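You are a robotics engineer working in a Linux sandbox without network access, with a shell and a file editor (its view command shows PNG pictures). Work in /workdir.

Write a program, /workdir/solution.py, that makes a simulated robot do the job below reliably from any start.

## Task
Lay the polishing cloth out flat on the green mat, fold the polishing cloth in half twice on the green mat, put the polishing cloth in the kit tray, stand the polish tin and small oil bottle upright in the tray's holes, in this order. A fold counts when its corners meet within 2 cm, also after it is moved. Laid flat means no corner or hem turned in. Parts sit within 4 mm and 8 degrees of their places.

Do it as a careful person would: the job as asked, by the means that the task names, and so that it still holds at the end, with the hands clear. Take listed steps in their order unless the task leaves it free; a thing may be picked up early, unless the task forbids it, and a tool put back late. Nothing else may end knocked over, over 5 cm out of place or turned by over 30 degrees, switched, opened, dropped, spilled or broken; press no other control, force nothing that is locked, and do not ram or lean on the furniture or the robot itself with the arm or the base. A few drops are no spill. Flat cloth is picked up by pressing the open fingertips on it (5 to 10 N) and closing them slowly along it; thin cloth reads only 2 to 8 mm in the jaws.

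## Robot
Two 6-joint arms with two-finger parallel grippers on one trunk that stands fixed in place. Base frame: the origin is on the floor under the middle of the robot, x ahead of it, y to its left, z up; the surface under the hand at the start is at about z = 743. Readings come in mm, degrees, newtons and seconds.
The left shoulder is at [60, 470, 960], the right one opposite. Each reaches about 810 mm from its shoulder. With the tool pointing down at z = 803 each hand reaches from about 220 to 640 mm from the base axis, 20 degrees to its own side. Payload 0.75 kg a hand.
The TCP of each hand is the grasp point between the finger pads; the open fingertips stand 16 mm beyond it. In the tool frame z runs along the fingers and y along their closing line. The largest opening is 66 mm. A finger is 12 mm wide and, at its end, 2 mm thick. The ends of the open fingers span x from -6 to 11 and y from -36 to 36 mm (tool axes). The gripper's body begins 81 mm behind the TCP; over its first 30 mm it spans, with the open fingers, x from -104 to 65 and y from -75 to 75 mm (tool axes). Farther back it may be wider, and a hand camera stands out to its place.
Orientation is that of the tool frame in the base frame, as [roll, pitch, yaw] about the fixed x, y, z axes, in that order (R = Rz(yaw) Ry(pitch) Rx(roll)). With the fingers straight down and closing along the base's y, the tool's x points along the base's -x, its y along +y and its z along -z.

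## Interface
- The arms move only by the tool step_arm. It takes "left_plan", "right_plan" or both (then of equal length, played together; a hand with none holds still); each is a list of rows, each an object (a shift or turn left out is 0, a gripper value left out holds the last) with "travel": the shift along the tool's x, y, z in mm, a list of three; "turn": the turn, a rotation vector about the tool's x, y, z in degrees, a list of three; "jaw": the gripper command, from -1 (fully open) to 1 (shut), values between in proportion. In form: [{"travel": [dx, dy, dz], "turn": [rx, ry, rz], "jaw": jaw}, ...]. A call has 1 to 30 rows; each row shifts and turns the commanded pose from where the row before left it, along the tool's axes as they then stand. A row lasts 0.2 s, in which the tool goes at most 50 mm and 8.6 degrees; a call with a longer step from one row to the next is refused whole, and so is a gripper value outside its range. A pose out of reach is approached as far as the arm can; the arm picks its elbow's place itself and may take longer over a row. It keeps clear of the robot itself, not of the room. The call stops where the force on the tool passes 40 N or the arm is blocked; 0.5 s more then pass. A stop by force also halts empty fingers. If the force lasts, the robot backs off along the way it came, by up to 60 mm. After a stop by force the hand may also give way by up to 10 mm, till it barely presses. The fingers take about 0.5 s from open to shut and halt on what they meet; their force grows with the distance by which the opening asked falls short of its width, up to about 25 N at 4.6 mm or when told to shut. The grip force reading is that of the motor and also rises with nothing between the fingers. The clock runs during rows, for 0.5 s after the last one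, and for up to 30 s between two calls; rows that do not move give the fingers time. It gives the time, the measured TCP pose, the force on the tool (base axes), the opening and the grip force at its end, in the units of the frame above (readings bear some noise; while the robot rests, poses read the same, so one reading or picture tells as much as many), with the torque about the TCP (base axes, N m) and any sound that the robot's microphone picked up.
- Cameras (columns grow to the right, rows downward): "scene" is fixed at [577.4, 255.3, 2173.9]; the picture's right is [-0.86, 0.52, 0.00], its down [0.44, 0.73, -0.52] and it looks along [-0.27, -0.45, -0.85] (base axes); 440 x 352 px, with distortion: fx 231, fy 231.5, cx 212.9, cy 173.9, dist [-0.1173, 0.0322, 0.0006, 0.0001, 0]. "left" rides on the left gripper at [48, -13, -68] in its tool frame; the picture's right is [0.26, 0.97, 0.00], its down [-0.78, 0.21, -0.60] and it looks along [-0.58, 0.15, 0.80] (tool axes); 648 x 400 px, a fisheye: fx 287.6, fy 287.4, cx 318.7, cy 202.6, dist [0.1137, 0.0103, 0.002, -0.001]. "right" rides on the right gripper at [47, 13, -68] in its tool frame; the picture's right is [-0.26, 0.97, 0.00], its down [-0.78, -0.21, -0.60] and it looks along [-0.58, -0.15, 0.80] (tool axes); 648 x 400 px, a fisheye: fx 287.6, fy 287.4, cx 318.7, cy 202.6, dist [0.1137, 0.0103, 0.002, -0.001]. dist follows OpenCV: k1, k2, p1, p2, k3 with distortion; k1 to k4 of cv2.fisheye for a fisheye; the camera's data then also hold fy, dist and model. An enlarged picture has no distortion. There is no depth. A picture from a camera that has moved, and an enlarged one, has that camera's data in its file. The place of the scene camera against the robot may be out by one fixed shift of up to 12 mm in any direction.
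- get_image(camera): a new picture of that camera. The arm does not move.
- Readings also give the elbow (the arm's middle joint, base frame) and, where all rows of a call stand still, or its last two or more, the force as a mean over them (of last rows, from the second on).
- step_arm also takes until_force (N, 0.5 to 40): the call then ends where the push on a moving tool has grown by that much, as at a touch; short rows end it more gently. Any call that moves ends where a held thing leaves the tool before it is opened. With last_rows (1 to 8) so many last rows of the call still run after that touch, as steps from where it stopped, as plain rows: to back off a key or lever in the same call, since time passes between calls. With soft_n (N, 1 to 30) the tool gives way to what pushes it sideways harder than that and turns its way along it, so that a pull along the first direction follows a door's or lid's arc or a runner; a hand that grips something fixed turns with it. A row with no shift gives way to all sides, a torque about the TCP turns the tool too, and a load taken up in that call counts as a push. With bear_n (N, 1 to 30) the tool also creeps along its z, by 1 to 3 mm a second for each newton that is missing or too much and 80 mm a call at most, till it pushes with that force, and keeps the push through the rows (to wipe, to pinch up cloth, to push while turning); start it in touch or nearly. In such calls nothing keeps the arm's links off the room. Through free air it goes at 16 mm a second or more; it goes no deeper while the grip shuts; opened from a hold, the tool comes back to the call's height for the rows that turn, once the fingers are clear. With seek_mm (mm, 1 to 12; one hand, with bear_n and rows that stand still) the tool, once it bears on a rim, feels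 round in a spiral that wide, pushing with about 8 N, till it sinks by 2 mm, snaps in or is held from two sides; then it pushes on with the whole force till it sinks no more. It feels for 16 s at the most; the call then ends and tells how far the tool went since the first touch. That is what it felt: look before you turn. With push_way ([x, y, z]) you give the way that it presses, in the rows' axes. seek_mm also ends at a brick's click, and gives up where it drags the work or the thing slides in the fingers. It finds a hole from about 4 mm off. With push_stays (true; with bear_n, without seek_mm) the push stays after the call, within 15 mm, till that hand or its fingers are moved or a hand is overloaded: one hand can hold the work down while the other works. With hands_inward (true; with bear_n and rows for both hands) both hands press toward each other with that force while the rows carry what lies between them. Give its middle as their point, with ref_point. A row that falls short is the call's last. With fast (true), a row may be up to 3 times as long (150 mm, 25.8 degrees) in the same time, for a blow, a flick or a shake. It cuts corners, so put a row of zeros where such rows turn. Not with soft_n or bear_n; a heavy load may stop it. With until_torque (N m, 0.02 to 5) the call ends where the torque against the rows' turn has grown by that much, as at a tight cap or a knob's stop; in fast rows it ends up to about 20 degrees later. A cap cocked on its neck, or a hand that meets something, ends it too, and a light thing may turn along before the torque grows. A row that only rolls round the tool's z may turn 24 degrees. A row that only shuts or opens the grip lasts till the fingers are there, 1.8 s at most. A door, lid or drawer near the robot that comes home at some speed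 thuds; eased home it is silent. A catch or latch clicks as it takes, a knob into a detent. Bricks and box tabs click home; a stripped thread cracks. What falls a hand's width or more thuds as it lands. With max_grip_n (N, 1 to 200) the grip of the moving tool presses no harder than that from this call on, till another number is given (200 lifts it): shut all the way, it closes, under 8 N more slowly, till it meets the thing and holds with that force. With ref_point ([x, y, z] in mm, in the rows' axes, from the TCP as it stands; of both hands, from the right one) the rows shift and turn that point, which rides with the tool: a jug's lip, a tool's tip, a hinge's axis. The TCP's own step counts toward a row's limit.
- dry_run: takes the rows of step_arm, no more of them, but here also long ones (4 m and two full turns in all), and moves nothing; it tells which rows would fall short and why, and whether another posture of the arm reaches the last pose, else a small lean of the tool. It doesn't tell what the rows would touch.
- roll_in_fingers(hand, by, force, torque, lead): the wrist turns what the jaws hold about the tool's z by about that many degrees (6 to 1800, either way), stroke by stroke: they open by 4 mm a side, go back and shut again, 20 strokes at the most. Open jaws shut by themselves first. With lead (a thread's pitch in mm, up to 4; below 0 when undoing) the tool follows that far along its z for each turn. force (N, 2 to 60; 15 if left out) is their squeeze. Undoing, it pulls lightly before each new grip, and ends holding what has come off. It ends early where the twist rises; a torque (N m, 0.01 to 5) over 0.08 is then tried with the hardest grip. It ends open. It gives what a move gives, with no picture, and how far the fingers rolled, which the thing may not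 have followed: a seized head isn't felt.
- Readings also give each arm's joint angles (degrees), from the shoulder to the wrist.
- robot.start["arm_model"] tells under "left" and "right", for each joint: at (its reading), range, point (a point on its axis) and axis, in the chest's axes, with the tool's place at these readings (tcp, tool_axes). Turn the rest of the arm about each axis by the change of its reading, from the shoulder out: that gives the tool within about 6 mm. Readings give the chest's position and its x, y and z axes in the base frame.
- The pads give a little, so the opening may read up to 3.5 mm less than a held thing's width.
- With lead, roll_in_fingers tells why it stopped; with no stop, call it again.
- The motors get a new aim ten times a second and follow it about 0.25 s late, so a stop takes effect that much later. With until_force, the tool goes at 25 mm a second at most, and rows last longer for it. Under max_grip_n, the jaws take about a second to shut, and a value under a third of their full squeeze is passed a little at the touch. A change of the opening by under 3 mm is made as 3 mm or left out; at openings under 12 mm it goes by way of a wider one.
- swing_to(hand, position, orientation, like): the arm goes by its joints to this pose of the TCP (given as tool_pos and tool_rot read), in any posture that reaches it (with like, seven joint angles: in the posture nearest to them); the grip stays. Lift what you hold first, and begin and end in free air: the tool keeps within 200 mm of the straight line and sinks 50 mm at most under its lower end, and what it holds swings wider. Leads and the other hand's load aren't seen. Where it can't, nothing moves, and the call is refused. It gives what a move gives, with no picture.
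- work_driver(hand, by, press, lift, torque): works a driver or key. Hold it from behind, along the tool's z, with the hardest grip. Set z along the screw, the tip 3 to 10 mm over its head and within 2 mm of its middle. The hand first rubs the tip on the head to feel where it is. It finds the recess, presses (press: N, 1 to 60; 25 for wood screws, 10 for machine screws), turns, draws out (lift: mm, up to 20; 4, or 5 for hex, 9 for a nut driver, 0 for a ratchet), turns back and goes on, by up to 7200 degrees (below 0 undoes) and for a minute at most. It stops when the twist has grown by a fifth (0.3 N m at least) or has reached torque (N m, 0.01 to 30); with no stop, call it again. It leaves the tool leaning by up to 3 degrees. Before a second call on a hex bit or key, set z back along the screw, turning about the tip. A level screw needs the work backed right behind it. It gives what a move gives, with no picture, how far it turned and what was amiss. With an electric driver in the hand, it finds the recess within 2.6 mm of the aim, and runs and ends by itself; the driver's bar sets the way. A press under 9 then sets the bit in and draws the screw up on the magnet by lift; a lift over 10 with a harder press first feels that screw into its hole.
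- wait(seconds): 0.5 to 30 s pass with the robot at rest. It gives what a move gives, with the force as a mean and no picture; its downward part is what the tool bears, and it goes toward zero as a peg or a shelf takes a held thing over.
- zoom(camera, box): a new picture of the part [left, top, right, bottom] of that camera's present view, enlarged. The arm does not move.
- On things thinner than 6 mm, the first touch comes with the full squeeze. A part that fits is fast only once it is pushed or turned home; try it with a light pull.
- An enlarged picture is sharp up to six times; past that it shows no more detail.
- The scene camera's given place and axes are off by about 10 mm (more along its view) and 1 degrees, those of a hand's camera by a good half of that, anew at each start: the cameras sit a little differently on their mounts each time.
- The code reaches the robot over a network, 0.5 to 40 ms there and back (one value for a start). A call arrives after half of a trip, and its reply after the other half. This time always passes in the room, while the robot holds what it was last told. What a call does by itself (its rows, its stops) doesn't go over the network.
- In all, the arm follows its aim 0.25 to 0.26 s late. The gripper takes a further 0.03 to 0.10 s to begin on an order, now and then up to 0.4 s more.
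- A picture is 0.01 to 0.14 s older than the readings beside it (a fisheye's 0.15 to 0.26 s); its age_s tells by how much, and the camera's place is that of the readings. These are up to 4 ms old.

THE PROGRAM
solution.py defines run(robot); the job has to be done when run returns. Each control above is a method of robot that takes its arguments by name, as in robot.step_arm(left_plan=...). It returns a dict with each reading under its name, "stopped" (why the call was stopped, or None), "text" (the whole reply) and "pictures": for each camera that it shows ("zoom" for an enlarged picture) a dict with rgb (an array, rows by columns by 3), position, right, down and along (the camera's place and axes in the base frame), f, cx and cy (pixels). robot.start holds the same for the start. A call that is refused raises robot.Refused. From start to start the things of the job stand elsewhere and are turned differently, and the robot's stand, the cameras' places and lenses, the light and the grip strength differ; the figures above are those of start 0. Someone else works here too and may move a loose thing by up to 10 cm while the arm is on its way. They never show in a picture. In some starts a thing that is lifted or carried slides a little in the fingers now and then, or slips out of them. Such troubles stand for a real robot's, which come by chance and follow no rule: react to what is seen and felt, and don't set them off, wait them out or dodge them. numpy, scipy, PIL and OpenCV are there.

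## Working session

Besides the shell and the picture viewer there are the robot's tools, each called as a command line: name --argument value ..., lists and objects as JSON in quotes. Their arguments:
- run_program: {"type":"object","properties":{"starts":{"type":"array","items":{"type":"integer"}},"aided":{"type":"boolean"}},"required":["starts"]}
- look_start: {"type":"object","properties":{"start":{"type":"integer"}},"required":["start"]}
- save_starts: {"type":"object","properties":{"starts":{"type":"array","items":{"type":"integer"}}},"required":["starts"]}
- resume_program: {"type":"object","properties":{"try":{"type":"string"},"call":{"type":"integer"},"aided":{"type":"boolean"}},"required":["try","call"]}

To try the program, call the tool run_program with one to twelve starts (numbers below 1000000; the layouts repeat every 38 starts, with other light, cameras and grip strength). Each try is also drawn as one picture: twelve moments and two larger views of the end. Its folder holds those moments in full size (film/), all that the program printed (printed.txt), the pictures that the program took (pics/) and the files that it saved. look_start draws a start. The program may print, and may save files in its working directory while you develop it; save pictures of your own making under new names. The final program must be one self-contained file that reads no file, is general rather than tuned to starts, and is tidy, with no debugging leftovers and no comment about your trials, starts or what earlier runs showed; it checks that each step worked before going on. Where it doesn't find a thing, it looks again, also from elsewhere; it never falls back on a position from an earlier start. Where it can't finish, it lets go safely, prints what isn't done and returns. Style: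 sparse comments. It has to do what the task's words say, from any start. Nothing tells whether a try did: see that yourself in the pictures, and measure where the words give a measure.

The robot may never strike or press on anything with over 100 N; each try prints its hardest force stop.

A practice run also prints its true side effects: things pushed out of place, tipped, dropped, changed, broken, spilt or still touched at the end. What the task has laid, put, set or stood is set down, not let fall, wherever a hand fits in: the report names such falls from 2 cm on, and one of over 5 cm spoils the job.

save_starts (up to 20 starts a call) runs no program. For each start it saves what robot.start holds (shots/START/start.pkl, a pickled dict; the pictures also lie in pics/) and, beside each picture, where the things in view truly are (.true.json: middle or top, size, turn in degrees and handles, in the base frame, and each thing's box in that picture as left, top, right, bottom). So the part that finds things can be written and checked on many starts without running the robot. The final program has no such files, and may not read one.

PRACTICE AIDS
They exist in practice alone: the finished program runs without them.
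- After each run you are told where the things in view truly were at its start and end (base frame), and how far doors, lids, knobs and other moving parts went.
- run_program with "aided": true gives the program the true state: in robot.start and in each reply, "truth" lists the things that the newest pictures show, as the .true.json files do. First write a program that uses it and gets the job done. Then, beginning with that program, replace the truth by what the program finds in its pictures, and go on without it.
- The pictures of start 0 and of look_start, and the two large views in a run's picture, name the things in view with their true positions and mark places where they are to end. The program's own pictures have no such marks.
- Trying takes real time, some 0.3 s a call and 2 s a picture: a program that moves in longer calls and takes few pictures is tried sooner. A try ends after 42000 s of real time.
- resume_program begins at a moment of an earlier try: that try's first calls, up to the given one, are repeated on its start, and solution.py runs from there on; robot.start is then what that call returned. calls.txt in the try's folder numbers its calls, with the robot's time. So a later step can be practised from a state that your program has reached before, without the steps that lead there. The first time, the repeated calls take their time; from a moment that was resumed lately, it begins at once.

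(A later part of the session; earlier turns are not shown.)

```bash
cd /workdir/dev; python t106.py 106,109,114 2>&1 | grep " M" | grep -v "^B" | cut -c1-19,44-200; cat ../src/d_rig.py
```

```text
10 28 106_36    592 -1 |x-10  -4 y -5  -1 z  5   2 S 12 |g4.6 5.3 -46 -18  33  31 : 36   5 -21 -20 :  1   2   2   4 M 97
10 42 106_25    494  0 |x-12 -16 y -2  -1 z 14  -1 S 19 |g5.5 5.2 -40 -18  23  35 :-53 -19  50  22 :  2   1   6   1 M120
35 28 106_13    220-12 |x -8  -2 y -9   0 z  3   4 S 12 |g5.4 4.8  -9   2  10  -4 : -6   0   7  -2 :  1   8   3  11 M 23 | -9   1   7   1 T 22
35 28 106_25    205-43 |x -9 -18 y -4   5 z 14   1 S 18 |g5.5 4.8  -8 -33  48  -7 :-51  46  68 -62 :  1   1   1   5 M142
35 28 106_36   1034  6 |x -9 -16 y -6   2 z 13   1 S 17 |g5.1 5.3 -21 -16  25  12 :-25   9  11   5 :  9   2   3   1 M 58
35 42 106_25   1044-15 |x -2  -2 y -1   4 z  9   4 S  9 |g5.5 5.5 -16  -2  15   2 :-10   0   9   1 :  1   5   8   9 M 37
35 42 106_26    615 -1 |x -4   0 y -6   0 z -1   2 S  7 |g4.8 4.6 -10   6   2   3 : -2   1  -2   3 :  4   2  10  11 M 16 | -3  10   7 -13 T 32
35 42 106_36    180-17 |x -6  -6 y -7   6 z  7   4 S 12 |g5.3 5.1 -14  -5  18   1 :  0   7   2  -9 :  1   1   1   6 M 32
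35 42 106_37    462-12 |x -9  15 y-10   8 z  2  -1 S 17 |g6.1 4.6 -13 -21  10  25 :-32  14  19  -2 :  1   1   1   1 M 56
A 109_0     460 m+1|x  0  -4 y  2   8 z  7  15 S 17 |g5.5 5.5 -17   6   5   6 : -8   3   2   3 :  1   1   3  14 M 29
A 109_10    179 m+1|x -3   3 y -3  -2 z  9   2 S 10 |g5.1 4.6  -9  -6  22  -6 :  3   1  -9   6 :  1   3   1  13 M 34
A 109_10    599 m+1|x  2   1 y -2   0 z  1   8 S  8 |g5.0 5.2  -6   2   4   0 :  0  -6   1   6 :  1   1   1   4 M 13
A 109_2     186 m-1|x  2   2 y  3   3 z  8   1 S  9 |g5.0 5.0 -15   2   8   5 :  4  -7   0   4 :  1   5   7   8 M 24
A 109_2     657 m-1|x  3  -3 y  0   5 z  3  11 S 12 |g3.5 5.5 -22 -18  48  -8 : 76 -74 -71  69 :  2   5   1  14 M163
A 109_20    132 m-1|x  2  -1 y  0   4 z  3   9 S 10 |g5.5 5.5 -15  -7  16   6 :  9   4  -7  -6 :  1   7   1  10 M 35
A 109_21    387 m+1|x  3   0 y -3  -5 z  1   1 S  5 |g5.0 5.3  -9  -2   6   5 :  5  -2  -2  -1 :  1   1   2   5 M 16
A 109_25    744 m-1|x  0   6 y -1   2 z  1  -1 S  6 |g5.2 4.4 -17   5   8   4 : -7  -6   3  10 :  1   1   4   2 M 27
A 109_6     295 m-1|x 10   1 y -9  -8 z  7   1 S 15 |g5.6 4.3 -26   7   9  10 : 10   0  -8  -2 :  1   1   5   5 M 39
A 109_7     353 m+1|x  3  -1 y  4   2 z  6   3 S  8 |g4.6 5.3  -8   2   2   3 :  0   0  -3   3 :  1   2   5  13 M 16
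A 109_7     697 m+1|x -3   0 y -1  -3 z  2   4 S  5 |g3.8 4.6 -38 -31  26  42 :  0   1  -1   0 :  1   1   1   1 M 80
Agn 114_11    850 m5 |x  2   2 y -3  -6 z  0   4 S  7 |g5.3 5.6 -10  10  -1   1 : -1   4  -4   2 :  8   2   4  10 M 22 | -5  13  -4  -3 T 21
Agn 114_14    742 m0 |x -5   2 y -7  -1 z 13   1 S 16 |g4.8 4.8  -7  -5  19  -7 :  5   3  -8   0 :  3   4   1  18 M 33
Agn 114_32    471 m1 |x  2   3 y -2  -1 z  0   2 S  4 |g4.4 4.8  -5  -2   6   0 :  2  -2  -2   2 :  1   1   2   3 M 11 | -3  -2   2   2 T  7
Agn 114_36    375 m1 |x  1   1 y -8   2 z 15   6 S 17 |g5.3 5.7  -4   3   6  -5 :  2   1  -5   2 :  1   2   3   8 M 14 |  2   2   4  -8 T 16
Agn 114_5     347 m5 |x  2   2 y -1   1 z  1   1 S  2 |g5.0 5.5  -7   0   6   2 :  6   4  -7  -3 :  1   1  15  14 M 23 | -2   2   4  -6 T 19
Agn 114_8     953 m4 |x  5   1 y -3  -3 z  0   7 S  8 |g3.8 5.1 -27   6  10  11 : 11   1  -9  -2 :  6   5   3   9 M 42
Ago 114_11    163 m0 |x  0  -1 y -3  -2 z  7   5 S  8 |g5.0 5.3 -16   4   7   5 :  4   0  -2  -2 :  1   3   8  16 M 27
Ago 114_13    389 m1 |x-10   3 y  4   5 z  9   1 S 14 |g4.8 5.4 -13  17  -3  -2 :  9 -14   4   1 :  1   1   1  12 M 38
Ago 114_36   1165 m4 |x  3   1 y -5  -2 z  0   7 S  7 |g4.2 5.1  -6   8  -1   0 : -2  -5   4   3 :  9  10  13  19 M 15 | -2   8   0  -6 T 20
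Ago 114_5     743 m0 |x  1   5 y  2   4 z  4   0 S  6 |g5.5 5.6 -13  16  -3  -1 :  1 -22   9  12 :  6   1   1   5 M 38
Ago 114_8     324 m2 |x  2   7 y -3   3 z 11   1 S 12 |g5.4 5.1 -18  -8  22   4 : 10   5 -14  -1 :  2   8   1   3 M 46
Asn 114_13    173 m0 |x  2   0 y  0   1 z  2   3 S  3 |g2.7 3.4  -9   5   9  -5 : -4  -6  -1  11 :  1   1   2   3 M 19 | -1   6   6 -10 T 23
Asn 114_18    391 m3 |x  1  -1 y-10  -7 z  9   0 S 13 |g2.1 2.3  -6 -13  29 -10 : 26 -54 -25  52 :  1   1   2   4 M106
Asn 114_19    258 m2 |x -1   2 y -4   5 z  8  15 S 16 |g3.5 2.9 -22   7  11   4 :  9  -2  -5  -2 :  1   1   1  17 M 35
Asn 114_32    717 m0 |x  5  -1 y  5   8 z  5  19 S 21 |g2.8 2.4 -42  11  39  -7 : 36 -42 -63  69 :  1   1   1   1 M140
Asn 114_36    592 m3 |x  1   0 y  0   0 z  3   1 S  3 |g7.7 3.3 -28 -21  50  -2 : 72 -65 -66  59 :  1   8   2   1 M158
Asn 114_8     133 m7 |x  2  10 y  6   8 z  7   4 S 13 |g2.2 2.6 -17 -17  42  -7 :106 -61 -123  78 :  1   1   4   2 M236
Aso 114_11    584 m3 |x 10   3 y-11 -11 z  5  -2 S 16 |g7.8 2.8 -50  33  30 -13 : 54 -52 -61  59 :  1   4  14   1 M141
Aso 114_13    696 m2 |x  2   2 y -1   3 z  5   0 S  5 |g7.1 2.7 -30  12   8  10 :-17  -4   9  12 :  1   3   1   6 M 50
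Aso 114_19    930 m4 |x -1  -1 y -6  -4 z  7   1 S  9 |g6.4 2.6 -29 -32  58   3 : 51 -34 -61  45 : 17   1   1   1 M143
Aso 114_32    209 m3 |x  0  -1 y  2   2 z  9   1 S  9 |g2.8 3.2 -26   8   8  10 :  5 -13   3   5 :  1   1   1  11 M 39
Aso 114_36    174 m5 |x -2  -1 y  2   7 z  5   2 S  7 |g2.6 3.1 -26 -17  59 -15 : 73 -48 -95  70 :  1   2   1   1 M188
Aso 114_5     194 m0 |x  3   1 y -3  -4 z  0   1 S  4 |g2.5 2.5 -20  -2  45 -24 : 62 -54 -65  57 :  2   1   1   3 M143
# ---------------------------------------------------------------- moving and looking

class Rig:
    """Both arms and their cameras."""

    # the upper front edge of the robot's plate, and the upper front left corner of its trunk
    PLATE_EDGE = np.array([186.0, 0.0, 838.0])
    TRUNK_CORNER = np.array([108.0, 100.0, 1500.0])
    LEANS = np.moveaxis(np.mgrid[-90:91:6.0, -90:91:6.0], 0, -1)

    def __init__(self, robot):
        self.robot = robot
        self.arms = {hand: Arm(hand, robot.start) for hand in HANDS}
        self.lenses = {hand: Lens(robot.start["pictures"][hand]) for hand in HANDS}
        self.calibration = Calibration(self.arms)
        self.casts = {}
        self.things = {}
        self.at_rest = True

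    @property
    def front(self):
        """The spot before the robot where both hands work best."""
        return (self.arms["left"].root + self.arms["right"].root) / 2 + [370, 0]

    def nearer(self, point):
        return min(HANDS, key=lambda hand: norm(self.arms[hand].root - point[:2]))

    @contextlib.contextmanager
    def touching(self, name):
        """Lets the hands come close to this thing for a while."""
        thing = self.things.pop(name)
        try:
            yield
        finally:
            self.things[name] = thing

    def send(self, joints, gaps=None, **options):
        """Plays rows of joint commands; tells why the robot stopped short of their end, if it did."""
        paths = {hand: np.vstack([self.arms[hand].command, rows]) for hand, rows in joints.items()}
        parts = np.ceil(leg_lengths({hand: self.arms[hand].tool(path) for hand, path in paths.items()}, 48, 8.2))
        marks = np.concatenate([[0], *(row + np.arange(1, count + 1) / count for row, count in enumerate(parts))])
        plans = {}
        for hand, path in paths.items():
            tools = self.arms[hand].tool(np.transpose([np.interp(marks, np.arange(len(path)), q) for q in path.T]))
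            plans[hand] = [{"travel": step[:3, 3].round(6).tolist(), "turn": vec_rot(step[:3, :3]).round(6).tolist()}
                           for step in np.linalg.inv(tools[:-1]) @ tools[1:]]
            if gaps and hand in gaps:
                openings = np.atleast_1d(gaps[hand])
                for row, gap in zip(plans[hand], np.interp(marks[1:] - 1, np.arange(len(openings)), openings)):
                    row["jaw"] = float(1 - 2 * gap / FULL_GAP)
            self.arms[hand].command = path[-1]
        for first in range(0, len(marks) - 1, 30):
            reply = self.read(self.robot.step_arm(
                **{hand + "_plan": plan[first:first + 30] for hand, plan in plans.items()}, **options))
            if reply["stopped"] or "out of reach" in reply["text"]:
                self.anchor(joints)
                return reply["stopped"] or "out of reach"
        return ""

    def read(self, reply, at_rest=False):
        self.at_rest = at_rest
        for arm in self.arms.values():
            arm.read(reply)
        return reply

    def pause(self, seconds):
        self.read(self.robot.wait(seconds=seconds), at_rest=True)

    def anchor(self, hands):
        """Holds the hands where they are, by a command that does not build on the ones before."""
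        for hand in hands:
            arm = self.arms[hand]
            arm.goal, arm.lead = arm.joints.copy(), np.zeros(6)
            arm.command = arm.aim(arm.goal, 0)
            tool = arm.tool(arm.command)
            angles = Rotation.from_matrix(tool[:3, :3]).as_euler("xyz", degrees=True)
            try:
                self.read(self.robot.swing_to(hand=hand, position=tool[:3, 3].tolist(),
                                              orientation=angles.tolist(), like=arm.posture))
            except self.robot.Refused:
                arm.command = arm.joints.copy()

    def follow(self, joints, gaps=None, press=0.0):
        """Follows joint paths; gaps and press may change from row to row."""
        return self.send({hand: [self.arms[hand].aim(*row) for row in zip(path, np.broadcast_to(press, len(path)))]
                          for hand, path in joints.items()}, gaps)

    def jaws(self, hands, gaps, press=0.0):
        """Takes the jaws through these gaps, with the hands standing still."""
        return self.follow({hand: [self.arms[hand].goal] * len(gaps) for hand in hands}, dict.fromkeys(hands, gaps), press)

    def room(self, hand, joints):
        """Clearance of an arm from the bench, the robot's own plate and the things about."""
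        arm = self.arms[hand]
        balls = arm.balls(joints)
        plate = apply(arm.base, self.PLATE_EDGE)
        gaps = [balls[..., 2:, 2] - arm.RADII[2:], norm(np.maximum((balls - plate)[..., ::2], 0)) - arm.RADII]
        trunk = (arm.base[:2, 3], self.TRUNK_CORNER[:2], self.TRUNK_CORNER[2] + arm.base[2, 3])
        for centre, half, top in (trunk, *self.things.values()):
            outside = np.concatenate([np.abs(balls[..., :2] - centre) - half, balls[..., 2:] - top], -1)
            gaps.append(norm(np.maximum(outside, 0)) - arm.RADII)
        return np.concatenate(gaps, -1).min(-1)

    def apart(self, joints):
        """Clearance between the arms; one that is not named stands still."""
        left, right = (arm.balls(joints.get(hand, arm.goal)) for hand, arm in self.arms.items())
        gaps = norm(left[..., :, None, :] - right[..., None, :, :]) - Arm.RADII - Arm.RADII[:, None]
        return gaps.min((-1, -2))

    def feasible(self, poses, slack=0.0):
        """Which of the hands' poses are within reach and clear of everything."""
        joints = {hand: self.arms[hand].solve(T) for hand, T in poses.items()}
        ok = self.apart(joints) > 10 - 5 * slack
        for hand, T in poses.items():
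            ok = ok & (self.arms[hand].margin(T) > -slack) & (self.room(hand, joints[hand]) > 6 - 3 * slack)
        return ok

    def clear_above(self, hand, poses):
        """Which poses the hand can go straight down to, with the other one at rest."""
        away = {OTHER[hand]: self.arms[OTHER[hand]].home}
        return np.all([self.feasible({hand: shifted(poses, z * UP), **away}) for z in (-2, 65)], 0)

    def move(self, ways, speed=150.0, gaps=None, rest=0, ease=False, close=False):
        """Moves the hands together along straight lines through their lists of poses.

        A close move is a short one that is meant to come near things."""
        ways = {hand: [self.arms[hand].target, *np.reshape(way, (-1, 4, 4))] for hand, way in ways.items()}
        times = np.r_[0, np.cumsum(leg_lengths(ways, 0.2 * speed, 6))]
        count = int(np.ceil(times[-1])) + 3 * ease
        pace = np.minimum(np.minimum(np.arange(count), np.arange(count)[::-1]) + 1, 4 if ease else 1)
        ticks = np.r_[np.cumsum(pace) / pace.sum(), np.ones(rest)] * times[-1]
        poses = {hand: along(way, np.interp(ticks, times, np.arange(len(times)))) for hand, way in ways.items()}
        if not close and not self.feasible({hand: T[min(2, count - 1):] for hand, T in poses.items()}, slack=3).all():
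            raise Failure("a move was out of reach or in the way of something")
        return self.follow({hand: self.arms[hand].solve(T) for hand, T in poses.items()}, gaps)

    def settle(self, hand, pose, tolerance):
        """Comes down to a pose aslant, so that the joints' friction repeats, till the hand is there."""
        arm = self.arms[hand]
        for _ in range(4):
            self.move({hand: [shifted(pose, at(6 * heading(arm.outward(pose[:3, 3]) + 90), 14)), pose]}, 45, close=True)
            self.trim([hand])
            if norm((arm.pose - pose)[:2, 3]) < tolerance:
                return

    def seek(self, hand):
        """Lets the robot feel for a hole with what the hand holds."""
        self.send({hand: [self.arms[hand].command] * 3}, bear_n=6, seek_mm=5)
        self.anchor([hand])

    def strains(self, hand, ideal, partner=None):
        """Costs of a grid of leans from an ideal pose, and the grid's two axes.

        With the other hand's fingertips at partner, leaning about the line to it is cheap."""
        arm, point = self.arms[hand], ideal[:3, 3]
        line = heading(arm.outward(point)) if partner is None else (partner - point)[:2]
        axes = unit([at(line, 0), at(perp(line), 0)])
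        poses = frame(point, rot_vec(self.LEANS.reshape(-1, 2) @ axes) @ ideal[:3, :3])
        joints = arm.solve(poses)
        if partner is None:
            spare = self.apart({hand: joints}) - 20
        else:
            spare = norm(line) / 2 - 7 - ((arm.balls(joints) - point) @ axes[0] + arm.RADII)[:, :len(arm.BALLS)].max(1)
        short = np.maximum([4 - arm.margin(poses, roll=False), 6 - self.room(hand, joints) / 2, -spare / 2], 0).sum(0)
        costs = norm(self.LEANS / [70, 70 if partner is None else 40]) ** 2
        return costs + 0.3 * short.reshape(costs.shape) ** 2, axes

    def leaning(self, hand, ideals, partners):
        """Poses near the ideal ones that lean smoothly, and no more than reach and room need."""
        costs, axes = zip(*(self.strains(hand, T, partner) for T, partner in zip(ideals, partners)))
        size = len(self.LEANS)
        totals = [(norm(self.LEANS) / 16) ** 2 + costs[0]]
        steps = -(norm(self.LEANS[size // 2 - 2:size // 2 + 3, size // 2 - 2:size // 2 + 3]) / 16) ** 2
        for cost in costs[1:]:
            totals.append(ndimage.grey_erosion(totals[-1], structure=steps, mode="nearest") + cost)
        leans = []
        for total in totals[::-1]:
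            step = (norm(self.LEANS - leans[-1]) / 16) ** 2 if leans else 0
            leans.append(self.LEANS.reshape(-1, 2)[np.argmin(total + step)])
        leans = ndimage.gaussian_filter1d(leans[::-1], 0.7, axis=0, mode="nearest")
        poses = frame(ideals[:, :3, 3], rot_vec(np.einsum("ni,nij->nj", leans, axes)) @ ideals[:, :3, :3])
        return self.arms[hand].within_limits(poses)

    def steer(self, ways):
        """Close-set poses along lists of ideal poses, leant to stay within reach."""
        ways = {hand: [self.arms[hand].target, *np.reshape(way, (-1, 4, 4))] for hand, way in ways.items()}
        counts = np.ceil(leg_lengths(ways, 22, 8))
        marks = np.concatenate([leg + np.arange(1, count + 1) / count for leg, count in enumerate(counts)])
        ideals = {hand: along(way, marks) for hand, way in ways.items()}
        return {hand: self.leaning(hand, T, ideals[OTHER[hand]][:, :3, 3] if len(ways) == 2 else [None] * len(T))
                for hand, T in ideals.items()}

    def route(self, stages):
        """Joint paths through these stages, or None if they come too near something."""
        here = {hand: arm.goal for hand, arm in self.arms.items()}
        legs = []
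        for stage in stages:
            count = 1
            for hand, end in stage.items():
                tools = self.arms[hand].chain(np.linspace(here[hand], end, 21))
                steps = np.linalg.inv(tools[:-1]) @ tools[1:]
                count = max(count, norm(steps[:, :3, 3]).max() / 1.9, norm(vec_rot(steps[:, :3, :3])).max() / 0.31)
            ticks = np.cumsum(np.r_[0, np.ones(int(count + 0.4)), 0.5, 0.15])[:, None]
            legs.append({hand: q + (stage.get(hand, q) - q) * ticks / ticks[-1] for hand, q in here.items()})
            here.update(stage)
        moving = {hand for stage in stages for hand in stage}
        joints = {hand: np.vstack([legs[0][hand][:1], *(leg[hand][1:] for leg in legs)]) for hand in moving}
        checks = [(self.apart(joints), 25)]
        for hand, path in joints.items():
            checks += [(self.room(hand, path), 25), (self.arms[hand].place(path)[:, 2, 3], 100)]
        if any(gaps.min() < min(wanted, gaps[0] - 5, gaps[-1] - 5) for gaps, wanted in checks):
            return None
        return {hand: path[1:] for hand, path in joints.items()}

    def swing(self, poses, gaps=None, spare=1):
        """Moves the hands through free air by their joints, by a detour if need be."""
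        ends = {hand: self.arms[hand].solve(pose) for hand, pose in poses.items()}
        homes = {hand: self.arms[hand].solve(self.arms[hand].home) for hand in poses}
        singly = [{hand: end} for hand, end in ends.items()]
        plans = [[ends], singly, singly[::-1]]
        for share in (0.15, 0.3, 0.6, 1.0):
            plans.append([{hand: share * homes[hand] + (1 - share) * (self.arms[hand].goal + end) / 2
                           for hand, end in ends.items()}, ends])
        for order in itertools.permutations(poses):
            backs = [{hand: np.r_[self.arms[hand].goal[0], homes[hand][1:5], self.arms[hand].goal[5]]} for hand in order]
            fronts = {hand: np.r_[end[0], homes[hand][1:5], end[5]] for hand, end in ends.items()}
            plans.append([*backs, fronts, *singly])
        for detours in np.random.default_rng(0).normal([0, -15, 10, 0, 0, 0], [12, 10, 20, 10, 10, 30], (80, 2, 6)):
            plans.append([{hand: np.clip(end + detour, self.arms[hand].low, self.arms[hand].high)
                           for (hand, end), detour in zip(ends.items(), detours)}, ends])
        for stages in plans:
            joints = self.route(stages)
            if joints:
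                if not self.follow(joints, gaps):
                    return self.trim(joints, 0.5)
                if spare:
                    return self.swing(poses, gaps, spare - 1)
                raise Failure("an arm was stopped on its way")
        raise Failure("no clear way for the arms")

    def withdraw(self, hands=HANDS):
        """Raises the hands and takes them to their places of rest."""
        low = {hand: self.arms[hand] for hand in hands if self.arms[hand].target[2, 3] < 60}
        if low:
            self.move(self.steer({hand: shifted(arm.target, UP * (70 - arm.target[2, 3])) for hand, arm in low.items()}), close=True)
        away = {hand: self.arms[hand].home for hand in hands if not np.allclose(self.arms[hand].target, self.arms[hand].home, atol=1)}
        if away:
            self.swing(away)

    def trim(self, hands, share=1.0):
        """After a move in free air, makes up for what the hands fell short by."""
        for hand in hands:
            arm = self.arms[hand]
            arm.bias = np.clip(arm.bias + share * (arm.goal - arm.joints), -1.5, 1.5)

    def look(self, hand, learn=True):
        """A picture from a hand; where the mat is in it, the calibration learns from it."""
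        arm = self.arms[hand]
        if not self.at_rest:
            self.pause(0.5)
        picture = self.robot.get_image(camera=hand)["pictures"][hand]
        view = View(picture, arm.pose @ arm.eye, self.casts.get(hand))
        known = len(self.calibration.shots[hand])
        found = learn and fit_grid(view, *((15, 5) if known < 4 else (4, 1)))
        if not found:
            return view
        pose, covariance = found
        self.casts[hand] = view.cast
        shifts = fit_cells(view, pose, 300 if known < 1 else 60)
        strays = norm(shifts + pose[:2, 3] - view.pose[:2, 3])
        if len(shifts) == 1 and known < 4 or len(shifts) and known >= 3 and strays.min() < 7:
            view.pose = shifted(pose, at(shifts[np.argmin(strays)], 0))
            self.calibration.add(hand, view.pose, covariance)
            self.calibration.fit()
        return view

    def zoom(self, hand, view, points):
        """An enlarged picture of the part of a view, just taken, that holds these points."""
        pixels = view.project(points)
        low, high = np.maximum(pixels.min(0), 0), np.minimum(pixels.max(0), view.lens.size)
        if (high - low).min() < 10:
            return view
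        picture = self.robot.zoom(camera=hand, box=[int(x) for x in (*low, *high)])["pictures"]["zoom"]
        return View(picture, view.pose, view.cast)

    def viewpoint(self, hand, point, distance, yaw, slant, row=85):
        """Hand pose that shows the point in this picture row, looking along yaw at this slant."""
        arm, lens = self.arms[hand], self.lenses[hand]
        ray = arm.eye[:3, :3] @ lens.rays([lens.centre[0], row])
        right = unit(arm.eye[:3, 0] - ray * (ray @ arm.eye[:3, 0]))
        sight = hand_pose(point, yaw, slant)[..., :3, :3]
        R = sight @ np.array([np.cross(right, ray), right, ray])
        return frame(point - distance * sight[..., 2] - R @ arm.eye[:3, 3], R)

    def hidden(self, hand, poses, points, joints):
        """For each pose, the share of the points that its camera misses, with the other arm at joints."""
        arm, other, lens = self.arms[hand], self.arms[OTHER[hand]], self.lenses[hand]
        points = np.vstack([points, 0.4 * (points + np.roll(points, 1, 0)) + 0.2 * points.mean(0)])
        eyes = (poses @ arm.eye)[:, None, :3, 3]
        sights = unit(points - eyes)
        rays = sights @ poses[:, :3, :3]
        outside = (np.abs(lens.pixels(rays @ arm.eye[:3, :3]) - lens.size / 2) > lens.size / 2 - 6).any(-1)
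        jaws = arm.eye[:3, 3] + rays * ((np.sign(rays[..., 1:2]) * 32 - arm.eye[1, 3]) / rays[..., 1:2])
        fingers = (jaws[..., 2] < 3) & (np.abs(jaws[..., 0]) < 12 - 0.25 * jaws[..., 2])
        plate = apply(arm.base, self.PLATE_EDGE) - eyes
        ledge = sights[..., 0] * plate[..., 2] / sights[..., 2] < plate[..., 0]
        limbs = (norm(np.cross(other.balls(joints) - eyes[:, :, None], sights[:, :, None])) < other.RADII).any(-1)
        return (outside | fingers | ledge | limbs).mean(1)

    def lookout(self, hand, points, slant=0.0, partner=None):
        """A near pose from which the hand sees the points at about this slant, with the other hand at partner."""
        arm, other = self.arms[hand], self.arms[OTHER[hand]]
        centre = (points.min(0) + points.max(0)) / 2
        turns, slants, distances = (a.ravel() for a in np.mgrid[-45:46:15, 16:65:6, 220:561:40])
        poses = np.vstack([self.viewpoint(hand, centre, distances[:, None], arm.outward(centre) + turns, slants, row)
                           for row in (90, 115, 140)])
        cost = np.tile(np.abs(slants - slant) + 0.3 * np.abs(turns) + distances / 10, 3)
        partner = other.target if partner is None else partner
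        joints = {hand: arm.solve(poses), other.hand: other.solve(partner)}
        ok = (arm.margin(poses) > 1) & (self.room(hand, joints[hand]) > 25) & (self.apart(joints) > 35)
        if not ok.any():
            return None
        return poses[ok][np.argmin(cost[ok] + 250 * self.hidden(hand, poses[ok], points, joints[other.hand]))]

    def inspect(self, hand, points, slant=0.0):
        """Takes a hand to where it sees the points; returns an enlarged view of them, or None."""
        pose = self.lookout(hand, points, slant)
        if pose is None:
            return None
        self.swing({hand: pose}, {hand: FULL_GAP})
        return self.zoom(hand, self.look(hand), np.vstack([ring_of(p, 20, z) for p in points for z in (0, 60)]))

    def calibrate(self):
        """Looks at the mat from a spread of postures."""
        # x and y of the point looked at, distance, turn from the arm's direction, slant
        stations = [(0, 60, 450, 0, 22), (-40, 120, 380, 50, 15), (40, 130, 380, -45, 20),
                    (-120, 170, 260, 85, 15), (60, 180, 260, 0, 35), (-130, 170, 240, -70, 15),
                    (-140, 170, 230, 0, -12), (-60, 100, 420, 20, 10), (0, 150, 330, -20, 30),
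                    (-100, 150, 300, 40, 25), (-80, 140, 300, -50, 5)]
        for x, y, distance, turn, slant in stations:
            poses = {}
            for hand, arm in self.arms.items():
                point = np.array([x, SIDE[hand] * y, 0.0])
                options = self.viewpoint(hand, point, distance, arm.outward(point) + SIDE[hand] * turn,
                                         slant + np.arange(0, 30, 5))
                options = options[(arm.margin(options) > 0) & (self.room(hand, arm.solve(options)) > 15)]
                if len(options) and len(self.calibration.shots[hand]) < 7:
                    poses[hand] = options[0]
            if len(poses) == 2 and not self.feasible(poses):
                hand = min(HANDS, key=lambda h: -len(self.calibration.shots[h]))
                poses[hand] = self.arms[hand].home
            if poses and self.feasible(poses):
                self.swing(poses, dict.fromkeys(poses, FULL_GAP))
                for hand in poses:
                    self.look(hand)
        if min(len(shots) for shots in self.calibration.shots.values()) < 4:
            raise Failure("the green mat was not found")
```

```bash
cd /workdir/dev; cat t108.py t109.py; sed -n 1,75p ../src/c_view.py; sed -n 1,60p ../src/a_geometry.py; grep -n "^def " ../src/a_geometry.py; grep -n "def rect" -A8 t9*.py | head -14; cat ed.py
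```

```text
from t106 import *
ims=[];lab=[]
for a in sys.argv[1:]:
    run,n=a.split(':'); run=run.replace('_','_start'); c=[c for c in cycles('/workdir/runs/%s/log.txt'%run) if c['ns'].get('strip')==int(n)][0]; N=c['ns']['packet']
    V=[load(f) for f in files(run) if N-22<int(f.split('/')[-1][:4])<=N]; V=[v for v in V if v.rgb.shape[:2]!=(400,648)][-4:]
    for v in V:
        im=v.rgb[...,::-1].copy()
        for u in v.project(truth(v)): cv2.circle(im,(int(u[0]),int(u[1])),4,(255,0,255),1)
        ims.append(im); lab.append(v.name)
show(ims,4,400,300,lab)
from t106 import *
R=[]
for f in sorted(sum([glob.glob('/workdir/runs/%s*/log.txt'%p) for p in sys.argv[1].split(',')],[])):
    run=f.split('/')[-2]; m=1 if rig_of(run).front[1]>0 else -1
    for c in cycles(f):
        if 'packet' not in c: continue
        A,B=order(c['flat']); b=c['var'][:1]=='B'; i=int((m>0)!=b); L=[A[i],B[i],B[1-i],A[1-i]]; D=c['packet'][L]; t=0 if b else 20*m
        if norm(D[:,None]-D).max()>50: continue
        P=pickle.load(open('/workdir/runs/%s/ck_%d.pkl'%(run,c['ns']['packet']),'rb'))[4]['P']
        s=np.argmax(P.inward@heading(t)); u=P.inward[s]; lat=(P.ring-D[:,:2].mean(0))@perp(u); lat*=np.sign(lat.mean())
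        apex=[(P.ring[(lat>a)&(lat<a+25)]@u).min() for a in (8,60,120)]; end=[(P.ring[(lat>a)&(lat<a+25)]@u).max() for a in (8,60,120)]
        l=D[:,:2]@u-apex[0]; F=c['flat']; face=np.sign(np.cross(F[1]-F[0],F[3]-F[0])[2])
        R.append('%3d %s %-7s %4d m%+d own%d face%+d len'%(l[3]-l[0],c['var'],run.replace('start',''),c['ns']['strip'],m,L[0],face)+fm(l)+' outer %.0f inner %.0f'%(l[0]+l[3],l[1]+l[2])+' widths'+fm(np.subtract(end,apex))+'  M%.0f'%norm(D[:,None]-D).max())
print('\n'.join(sorted(R)))
# ---------------------------------------------------------------- pictures

MAT_CHROMA = np.array([0.52, 0.29])


def camera_frame(picture):
    u, _, v = np.linalg.svd(np.array([picture[k] for k in ("right", "down", "along")], float).T)
    return frame(picture["position"], u @ v)


def disc(radius):
    size = 2 * int(round(radius)) + 1
    return cv2.getStructuringElement(cv2.MORPH_ELLIPSE, (size, size))


def shrink(mask, radius):
    return cv2.erode(mask.astype(np.uint8), disc(radius)) > 0


def grow(mask, radius):
    return cv2.dilate(mask.astype(np.uint8), disc(radius)) > 0


def blur(image, sigma):
    return cv2.GaussianBlur(image.astype(np.float32), (0, 0), sigma)


class Lens:
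    def __init__(self, picture):
        self.size = np.array(picture["rgb"].shape[1::-1])
        self.focal = np.array([picture["f"], picture.get("fy", picture["f"])])
        self.centre = np.array([picture["cx"], picture["cy"]]) - 0.5
        self.angles = np.linspace(0, 1.45, 3000)
        k = picture.get("dist", np.zeros(5))
        if picture.get("model") == "fisheye":
            self.radii = self.angles * np.polyval([*k[3::-1], 1], self.angles ** 2)
        else:
            r = np.tan(self.angles)
            self.radii = np.maximum.accumulate(r * np.polyval([k[4], k[1], k[0], 1], r * r))

    def pixels(self, points):
        angle = np.arctan2(norm(points[..., :2]), points[..., 2])
        radius = np.interp(angle, self.angles, self.radii)
        return unit(points[..., :2]) * radius[..., None] * self.focal + self.centre

    def rays(self, pixels):
        flat = (np.asarray(pixels, float) - self.centre) / self.focal
        angle = np.interp(norm(flat), self.radii, self.angles)[..., None]
        return np.concatenate([unit(flat) * np.sin(angle), np.cos(angle)], -1)


class View:
    """A picture with its camera's pose and its colours as logs of green over red and blue."""

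    def __init__(self, picture, pose, cast=None):
        self.rgb = np.asarray(picture["rgb"])
        self.lens = Lens(picture)
        self.pose = pose
        logs = np.log(blur(self.rgb, 0.9) + 3)
        self.light = logs[..., 1]
        chroma = self.light[..., None] - logs[..., ::2]
        sample = chroma[::3, ::3][self.light[::3, ::3] > 3.6] - MAT_CHROMA
        if cast is None:
            green = sample[(np.abs(sample.sum(1)) < 0.24) & (np.abs(sample[:, 0] - sample[:, 1]) < 0.8)]
            cast = np.median(green, 0) if len(green) > 300 else np.zeros(2)
        self.cast = cast
        for radius in (0.12, 0.08):
            near = sample[norm(sample - self.cast) < radius]
            if len(near) > 1000:
                self.cast = np.median(near, 0)
        chroma = chroma - self.cast.astype(np.float32)
        self.over_red, self.over_blue = chroma[..., 0], chroma[..., 1]
        self.mat = (norm(chroma - MAT_CHROMA) < 0.17) & (self.light > 3.3)

    def project(self, points):
"""Spread, fold and pack a polishing cloth, then stand the tin and the bottle in the tray.

Places are given in the mat's frame: origin in the middle of its top, x away from the
robot, y to the robot's left, z up, in mm. Hand poses are those of the fingertips.
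"""
import collections
import contextlib
import copy
import itertools

import cv2
import numpy as np
from scipy import ndimage
from scipy.interpolate import BPoly
from scipy.optimize import least_squares
from scipy.spatial import cKDTree
from scipy.spatial.transform import Rotation

HANDS = ("left", "right")
SIDE = {"left": 1, "right": -1}
OTHER = {"left": "right", "right": "left"}
UP = np.array([0.0, 0.0, 1.0])

TIP = 16.0
FULL_GAP = 66.0
MAT_HEIGHT = 743.0
MAT_HALF = np.array([228.0, 238.0])
GRID_PITCH = 20.0
GRID_ORIGIN = np.array([10.0, 0.0])
CLOTH = 326.0


class Failure(Exception):
    """A step that could not be done."""


# ---------------------------------------------------------------- geometry

def unit(v):
    v = np.asarray(v, float)
    return v / (np.linalg.norm(v, axis=-1, keepdims=True) + 1e-12)


def norm(v):
    return np.linalg.norm(v, axis=-1)


def perp(v):
    return np.stack([-v[..., 1], v[..., 0]], -1)


def heading(degrees):
    a = np.radians(degrees)
    return np.stack([np.cos(a), np.sin(a)], -1)


def bearing(v):
    return np.degrees(np.arctan2(v[..., 1], v[..., 0]))


39:def unit(v):
44:def norm(v):
48:def perp(v):
52:def heading(degrees):
57:def bearing(v):
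61:def wrap(degrees):
65:def at(xy, z):
69:def ring_of(centre, radius, z=0.0):
73:def box_of(centre, half):
77:def hull_of(points, margin):
83:def turn_about(axis, degrees):
95:def rot_y(degrees):
99:def rot_z(degrees):
103:def rot_vec(degrees):
107:def vec_rot(R):
111:def frame(p, R=np.eye(3)):
117:def shifted(T, by):
121:def apply(T, points):
125:def between(A, B, t):
130:def along(way, marks):
135:def leg_lengths(ways, step, turn):
141:def hand_pose(p, yaw, tilt=0.0):
146:def climb(score, start, scales, steps):
t91.py:10:def rect(v,c,half=40,s=4,z=4):
t91.py-11-    g=np.moveaxis(np.mgrid[half:-half:-1/s,half:-half:-1/s],0,-1)+c[:2]
t91.py-12-    return cv2.remap(v.rgb[...,::-1],v.project(np.dstack([g,np.full(g.shape[:2],z)])).astype(np.float32),None,cv2.INTER_LINEAR)
t91.py-13-if __name__=='__main__':
t91.py-14-    ims=[];lab=[]
t91.py-15-    for run,k,n,C,G in cases(sys.argv[1],sys.argv[2].split(',')):
t91.py-16-        V=[load(g) for g in G if 'peek' in meta(g)['stack']]; c=C.mean(0)
t91.py-17-        V=[v for v in V if unit(v.pose[:3,3]-c)[2]>.8]
t91.py-18-        for v in V[:1]:
def rep(f,old,new,n=1):
    f='/workdir/'+f; s=open(f).read(); assert s.count(old)>=1,('missing',old[:60]); assert n is None or s.count(old)==n,('many',old[:60]); open(f,'w').write(s.replace(old,new))
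def cut(f,a,b,new):
    f='/workdir/'+f; s=open(f).read(); i=s.index(a); j=s.index(b,i+1) if b else len(s); open(f,'w').write(s[:i]+new+s[j:])
def add(f,new): open('/workdir/'+f,'a').write(new)
```

```bash
cd /workdir; cat src/g_kitsight.py src/h_kit.py; cat build.sh exp.sh
```

```text
# ---------------------------------------------------------------- seeing the kit

BENCH = -3.0
TRAY_TOP = 27.0
TRAY_FLOOR = 2.0
HOLE_DEPTH = 14.0
TRAY_HALF = np.array([155.0, 116.0])
WELL = np.array([-39.0, 0.0, 0.0])
WELL_HALF = np.array([110.0, 110.0])


class Part:
    """A round thing that stands upright, known by the colours along some of its rings."""

    def __init__(self, name, radius, height, grip, hole, play, rings):
        self.name, self.radius, self.height, self.grip = name, radius, height, grip
        self.hole, self.play, self.rings = at(hole, TRAY_TOP), play, rings

    def find(self, view, near=None, within=25.0, held=False):
        """The middle of the part's foot, or None."""
        red = np.clip((-view.over_red - 0.25) / 0.6, 0, 1) * (view.over_blue < 0.7)
        brown = np.clip((-view.over_red - 0.12) / 0.25, 0, 1) * np.clip((view.over_red + 1.2) / 0.2, 0, 1)
        grey = np.exp(-(view.over_red ** 2 + (view.over_blue - 0.15) ** 2) / 0.2 ** 2)
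        layers = {"red": red, "brown": brown, "grey": grey}
        layers.update({"not " + colour: 1 - layer for colour, layer in layers.items()})

        def score(feet, _=None):
            facing = bearing(view.pose[:3, 3] - feet)[:, None]
            shares = []
            for colour, rings in self.rings.items():
                z, radius, angle = np.array([(z, radius, side * angle) for z, radius, *arc in rings
                                             for angle in np.arange(*arc, 12) for side in (-1, 1)]).T
                ring = radius[:, None] * heading(facing + angle)
                points = feet[:, None] + np.dstack([ring, np.broadcast_to(z, ring.shape[:2])])
                shares.append(view.sample(layers[colour], points).mean(1))
            return np.prod(shares, 0)

        colour, rings = next(iter(self.rings.items()))
        level = BENCH if near is None else near[2]
        seen = view.ground(np.argwhere(grow(layers[colour] > 0.7, 3))[::3, ::-1], level + rings[0][0])
        cells = np.unique(np.round(seen[norm(seen - view.pose[:3, 3]) < 700, :2] / 12), axis=0)
        cells = np.unique((4 * cells[:, None] + np.argwhere(np.ones((9, 9))) - 4).reshape(-1, 2), axis=0)
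        feet = np.c_[3 * cells, np.where((near is None) & (np.abs(3 * cells) < MAT_HALF).all(1), 0, level)]
        feet = feet if near is None else feet[norm(feet - near) < within]
        if not len(feet):
            return None
        foot, quality = climb(score, feet[np.argmax(score(feet))], [1, 1, 1.5 * held], [1.5, 1, 0.6, 0.4, 0.2])
        return foot if quality > (0.36 if near is None else 0.2) else None


# rings by colour: height, radius, and arc to either side of the direction toward the camera
TIN = Part("polish tin", 27.5, 28.0, 17.0, (111.3, 72.5), 2.0, {
    "red": [(28, 21, 6, 180), (28, 23, 6, 180), (28, 23.9, 6, 180)],
    "not red": [(28, 24.9, 6, 180), (28, 26, 6, 180)]})
BOTTLE = Part("small oil bottle", 16.0, 75.0, 30.0, (111.3, -82.0), 1.5, {
    "brown": [(55, 12.5, 6, 115), (60, 10.8, 6, 100), (48.5, 15.5, 6, 55)],
    "grey": [(75, 8.6, 6, 180), (64.5, 9.2, 6, 75), (45.5, 16, 6, 55), (43, 16, 6, 55)],
    "not grey": [(75, 10.3, 114, 180), (61.5, 9.8, 6, 70)],
    "not brown": [(50, 16.5, 70, 130), (45.5, 16, 6, 60), (64, 9.2, 6, 75)]})


def tray_edges(eye):
    """Points on the tray's edges in its own frame, the way off the wood, and which are its outline."""
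    points, normals = [], []
    for centre, half in ((np.zeros(2), TRAY_HALF), (WELL[:2], -WELL_HALF)):
        for normal in np.round(heading(np.arange(4) * 90)):
            points.append(centre + half * (normal + perp(normal) * np.linspace(-0.95, 0.95, 30)[:, None]))
            normals.append(np.tile(normal, (30, 1)))
    for part in (TIN, BOTTLE):
        normals.append(heading(np.arange(30) * 12))
        points.append(part.hole[:2] - (part.radius + part.play) * normals[-1])
    points, normals = np.vstack(points), np.vstack(normals)
    outline = np.arange(len(points)) < 120
    walls = outline & (((eye[:2] - points) * normals).sum(1) > 0)
    return np.c_[points, np.where(walls, BENCH, TRAY_TOP)], np.c_[normals, np.zeros(len(points))], outline


def fit_tray(view, guess, scales, steps):
    """The tray's pose near a guess, and the share of its edges that are seen there."""
    points, normals, outline = tray_edges(apply(np.linalg.inv(guess), view.pose[:3, 3]))

    def score(moves, step):
        poses = guess @ frame(moves[:, :3], rot_z(moves[:, 3]))
        sides = [(points + side * max(0.7 * step, 0.5) * normals) @ np.swapaxes(poses[:, :3, :3], 1, 2)
                 + poses[:, None, :3, 3] for side in (-1, 1)]
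        colour = np.diff([view.sample(view.over_red, side[:, outline]) for side in sides], axis=0)[0]
        shade = -np.diff([view.sample(view.light, side[:, ~outline]) for side in sides], axis=0)[0]
        return np.tanh(np.maximum(np.c_[colour, shade], 0) / 0.2).mean(1)

    move, quality = climb(score, np.zeros(4), scales, steps)
    return guess @ frame(at(move, 0), rot_z(move[3])), quality


def find_tray(view):
    """The tray's pose, with x toward its holes, from a view of all of it; or None."""
    wood = shrink((np.hypot(view.over_red + 0.17, 0.6 * (view.over_blue - 0.36)) < 0.15) & (view.light > 3.9), 1)
    if not wood.any():
        return None
    labels, _ = ndimage.label(grow(wood, 5))
    pixels = np.argwhere(grow(wood & (labels == np.argmax(np.bincount(labels[wood]))), 1))[:, ::-1]
    centre, size, angle = cv2.minAreaRect(view.ground(pixels, TRAY_TOP)[:, :2].astype(np.float32))
    if np.abs(np.sort(size)[::-1] - 2 * TRAY_HALF).max() > 35:
        return None
    fits = [fit_tray(view, frame(at(centre, 0), rot_z(angle + 90 * (size[1] > size[0]) + turn)),
                     [1, 1, 0, 0.25], [5, 3, 1.5, 0.8, 0.4]) for turn in (0, 180)]
    pose, quality = max(fits, key=lambda fit: fit[1])
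    return pose if quality > 0.25 else None
# ---------------------------------------------------------------- packing the tin and the bottle

class KitWork:
    """Finds the tray and the parts, and stands the parts in their holes."""

    # where to look, in turn: middle and half size
    AREAS = [((0, 310), (230, 60)), ((0, -370), (200, 130)), ((0, 0), (230, 230)), ((-130, 330), (130, 130)),
             ((150, 330), (150, 130)), ((-80, -420), (170, 200)), ((100, -420), (220, 200)), ((300, 0), (90, 300))]

    def __init__(self, rig):
        self.rig = rig
        self.arms = rig.arms
        self.feet = {}
        self.tray = None
        self.relay = at(np.clip(rig.front - [70, 0], 60 - MAT_HALF, MAT_HALF - 60), 0)

    def views(self, areas):
        for centre, half in areas:
            hand = self.rig.nearer(centre)
            self.rig.withdraw([OTHER[hand]])
            view = self.rig.inspect(hand, box_of(centre, half))
            if view:
                yield view

    def note(self, part, foot):
        self.feet[part] = foot
        self.rig.things[part.name] = (foot[:2], np.full(2, part.radius), foot[2] + part.height)

    def locate(self, *parts):
        """Looks for the parts where they were last seen, then all over the bench."""
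        missing = list(parts)
        for view in self.views([(self.feet[part], (110, 110)) for part in parts if part in self.feet] + self.AREAS):
            for part in missing[:]:
                foot = part.find(view)
                if foot is not None:
                    self.note(part, foot)
                    missing.remove(part)
            if not missing:
                return
        raise Failure(f"the {missing[0].name} was not found standing on the bench")

    def locate_tray(self):
        last = [] if self.tray is None else [(self.tray[:2, 3], self.rig.things["tray"][1] + 27)]
        for view in self.views(last + sorted(self.AREAS, key=lambda area: area[0][1] >= 0)):
            self.tray = find_tray(view)
            if self.tray is not None:
                self.rig.things["tray"] = (self.tray[:2, 3], np.abs(self.tray[:2, :2]) @ TRAY_HALF - 12, TRAY_TOP)
                return
        raise Failure("the kit tray was not found")

    def grip_poses(self, hand, part, goal):
        """Hand poses that hold the part where it stands and with its foot at goal; or None."""
        arm, rise = self.arms[hand], part.grip * UP
        turns, tilts = (a.ravel() for a in np.meshgrid(np.arange(-120, 121, 15), np.arange(0, 41, 5)))
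        picks = hand_pose(self.feet[part] + rise, arm.outward(self.feet[part]) + turns, tilts)
        drops = hand_pose(goal + rise, arm.outward(goal), tilts)
        self.rig.things.pop(part.name)
        ok = self.rig.clear_above(hand, picks) & self.rig.clear_above(hand, drops)
        cost = tilts / 10 + (turns / 70) ** 2 - np.minimum(self.rig.room(hand, arm.solve(picks)), 45) / 8
        self.note(part, self.feet[part])
        best = np.argmin(cost + 99 * ~ok)
        return (picks[best], drops[best]) if ok[best] else None

    def grasp(self, hand, part, pose):
        """Grips the part; returns its foot's place in the hand, or None."""
        rig, arm = self.rig, self.arms[hand]
        over = shifted(pose, (part.height - part.grip + 14) * UP)
        rig.swing({hand: shifted(over, 45 * UP)}, {hand: FULL_GAP})
        rig.settle(hand, over, 3)
        foot = part.find(rig.look(hand, learn=False), self.feet[part], 15)
        if foot is None:
            return None
        rig.things.pop(part.name)
        rig.settle(hand, shifted(over, foot - self.feet[part]), 1.2)
        if rig.move({hand: shifted(pose, foot - self.feet[part])}, 50, close=True):
            return None
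        rig.jaws([hand], 2 * part.radius + np.array([8, 4, 0, -10, -10]))
        return apply(np.linalg.inv(arm.pose), foot) if self.holding(hand, part) else None

    def holding(self, hand, part):
        return abs(self.arms[hand].gap - 2 * part.radius + 1.5) < 5

    def carry(self, hand, part, inhand, pose):
        """Carries the part just clear of everything till the hand is 12 mm above this pose."""
        rig, first = self.rig, self.arms[hand].target
        start, end = apply(first, inhand), apply(pose, inhand)
        ways = []
        for via in [(start + end) / 2, *ring_of(start, 80), *ring_of(end, 80)]:
            feet = np.vstack([np.linspace(a, b, int(norm(b - a) / 15) + 2) for a, b in ((start, via), (via, end))])
            tops = [top * (norm(np.maximum(np.abs(feet[:, :2] - centre) - half, 0)) < part.radius + 18)
                    for centre, half, top in rig.things.values()]
            feet[:, 2] = ndimage.maximum_filter1d(np.max(tops, 0), 3) + 12
            run = np.r_[0, np.cumsum(norm(np.diff(feet, axis=0)))]
            turns = rot_z(wrap(bearing(pose[:, 1]) - bearing(first[:, 1])) * np.clip((run - 50) / max(run[-1] - 90, 1), 0, 1))
            poses = frame(feet, turns @ first[:3, :3]) @ frame(-inhand)
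            ways.append((feet[:, 2].sum() + 20 * feet[:, 2].max() + 1e4 * (~rig.feasible({hand: poses})).sum(), poses))
        stopped = rig.move({hand: min(ways, key=lambda way: way[0])[1]}, 110, ease=True)
        self.feet[part] = apply(self.arms[hand].pose, inhand)
        return not stopped and self.holding(hand, part)

    def set_down(self, hand, part, inhand, pose):
        """Stands the held part on the mat, where both hands reach it."""
        if not self.carry(hand, part, inhand, pose):
            return False
        self.rig.move({hand: shifted(pose, 7 * UP)}, 30)
        self.rig.trim([hand])
        self.rig.move({hand: shifted(pose, -1.5 * UP)}, 20)
        self.feet[part] = at(apply(self.arms[hand].pose, inhand), 0)
        return True

    def insert(self, hand, part, inhand):
        """Lowers the part from just above its hole into it; tells whether it went down."""
        rig, arm = self.rig, self.arms[hand]
        for attempt in range(4):
            view = rig.look(hand, learn=False)
            foot = part.find(view, apply(arm.pose, inhand), 15, held=True)
            tray, quality = fit_tray(view, self.tray, [1, 1, 0, 0], [1.5, 0.8, 0.4, 0.2])
            if quality < 0.1 or not self.holding(hand, part):
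                return False
            inhand = inhand if foot is None else apply(np.linalg.inv(arm.pose), foot)
            rim = shifted(arm.target, apply(tray, part.hole) - apply(arm.target, inhand))
            rig.settle(hand, shifted(rim, 5 * UP), 0.7)
            rig.move({hand: shifted(rim, -7 * UP)}, 20, close=True)
            if arm.pose[2, 3] > rim[2, 3] - 3.5 and attempt:
                rig.seek(hand)
            if arm.pose[2, 3] < rim[2, 3] - 3.5:
                rig.move({hand: shifted(rim, -(HOLE_DEPTH + 2) * UP)}, 20, close=True)
                if arm.pose[2, 3] < rim[2, 3] - HOLE_DEPTH + 5:
                    return True
            rig.move({hand: shifted(rim, 12 * UP)}, 40, close=True)
        return False

    def let_go(self, hand, part):
        pose = self.arms[hand].target
        self.rig.jaws([hand], [2 * part.radius + 1, 2 * part.radius + 7, FULL_GAP])
        self.rig.move({hand: shifted(pose, (part.height - part.grip + 35) * UP)}, 70, ease=True, close=True)
        self.rig.trim([hand])
        self.note(part, self.feet[part])

    def seated(self, part, view):
        """Whether the view shows the part on the floor of its hole."""
        tray, _ = fit_tray(view, self.tray, [1, 1, 0, 0], [1.5, 0.8, 0.4])
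        seat = apply(tray, part.hole) - HOLE_DEPTH * UP
        foot = part.find(view, seat)
        return foot is not None and norm(foot - seat) < part.play + 2

    def stow(self, part):
        """Stands the part in its hole, by way of the mat if the tray's hand cannot reach it."""
        self.locate(part)
        for _ in range(8):
            packer = self.rig.nearer(self.tray[:2, 3])
            hand = packer if self.grip_poses(packer, part, self.relay) else OTHER[packer]
            if hand == packer:
                self.locate_tray()
            hole = apply(self.tray, part.hole)
            poses = self.grip_poses(hand, part, hole if hand == packer else self.relay)
            if poses is None:
                raise Failure(f"the {part.name} is out of reach")
            self.rig.withdraw([OTHER[hand]])
            inhand = self.grasp(hand, part, poses[0])
            placed = inhand is not None
            if placed and hand == packer:
                placed = self.carry(hand, part, inhand, poses[1])
                if placed and self.insert(hand, part, inhand):
                    self.feet[part] = hole - HOLE_DEPTH * UP
                elif placed:
                    turn = rot_z(self.arms[hand].outward(self.relay) - self.arms[hand].outward(hole))
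                    placed = self.set_down(hand, part, inhand, frame(self.relay + part.grip * UP, turn @ poses[1][:3, :3]))
            elif placed:
                placed = self.set_down(hand, part, inhand, poses[1])
            self.let_go(hand, part)
            view = self.rig.look(hand, learn=False)
            self.rig.withdraw([hand])
            if self.seated(part, view):
                return
            if not placed:
                self.locate(part)
        raise Failure(f"the {part.name} could not be stood in its hole")
#!/bin/bash
# joins the parts into dev/full.py
cd /workdir
python3 - <<'P'
import glob
open('dev/full.py','w').write('\n\n'.join(open(f).read() for f in sorted(glob.glob('src/*.py'))))
P
python3 -m py_compile dev/full.py
#!/bin/bash
# exp.sh file: solution.py = parts + hooks + experiment
cd /workdir; ./build.sh && cat dev/full.py dev/hook.py $1 > solution.py && python3 -m py_compile solution.py
```

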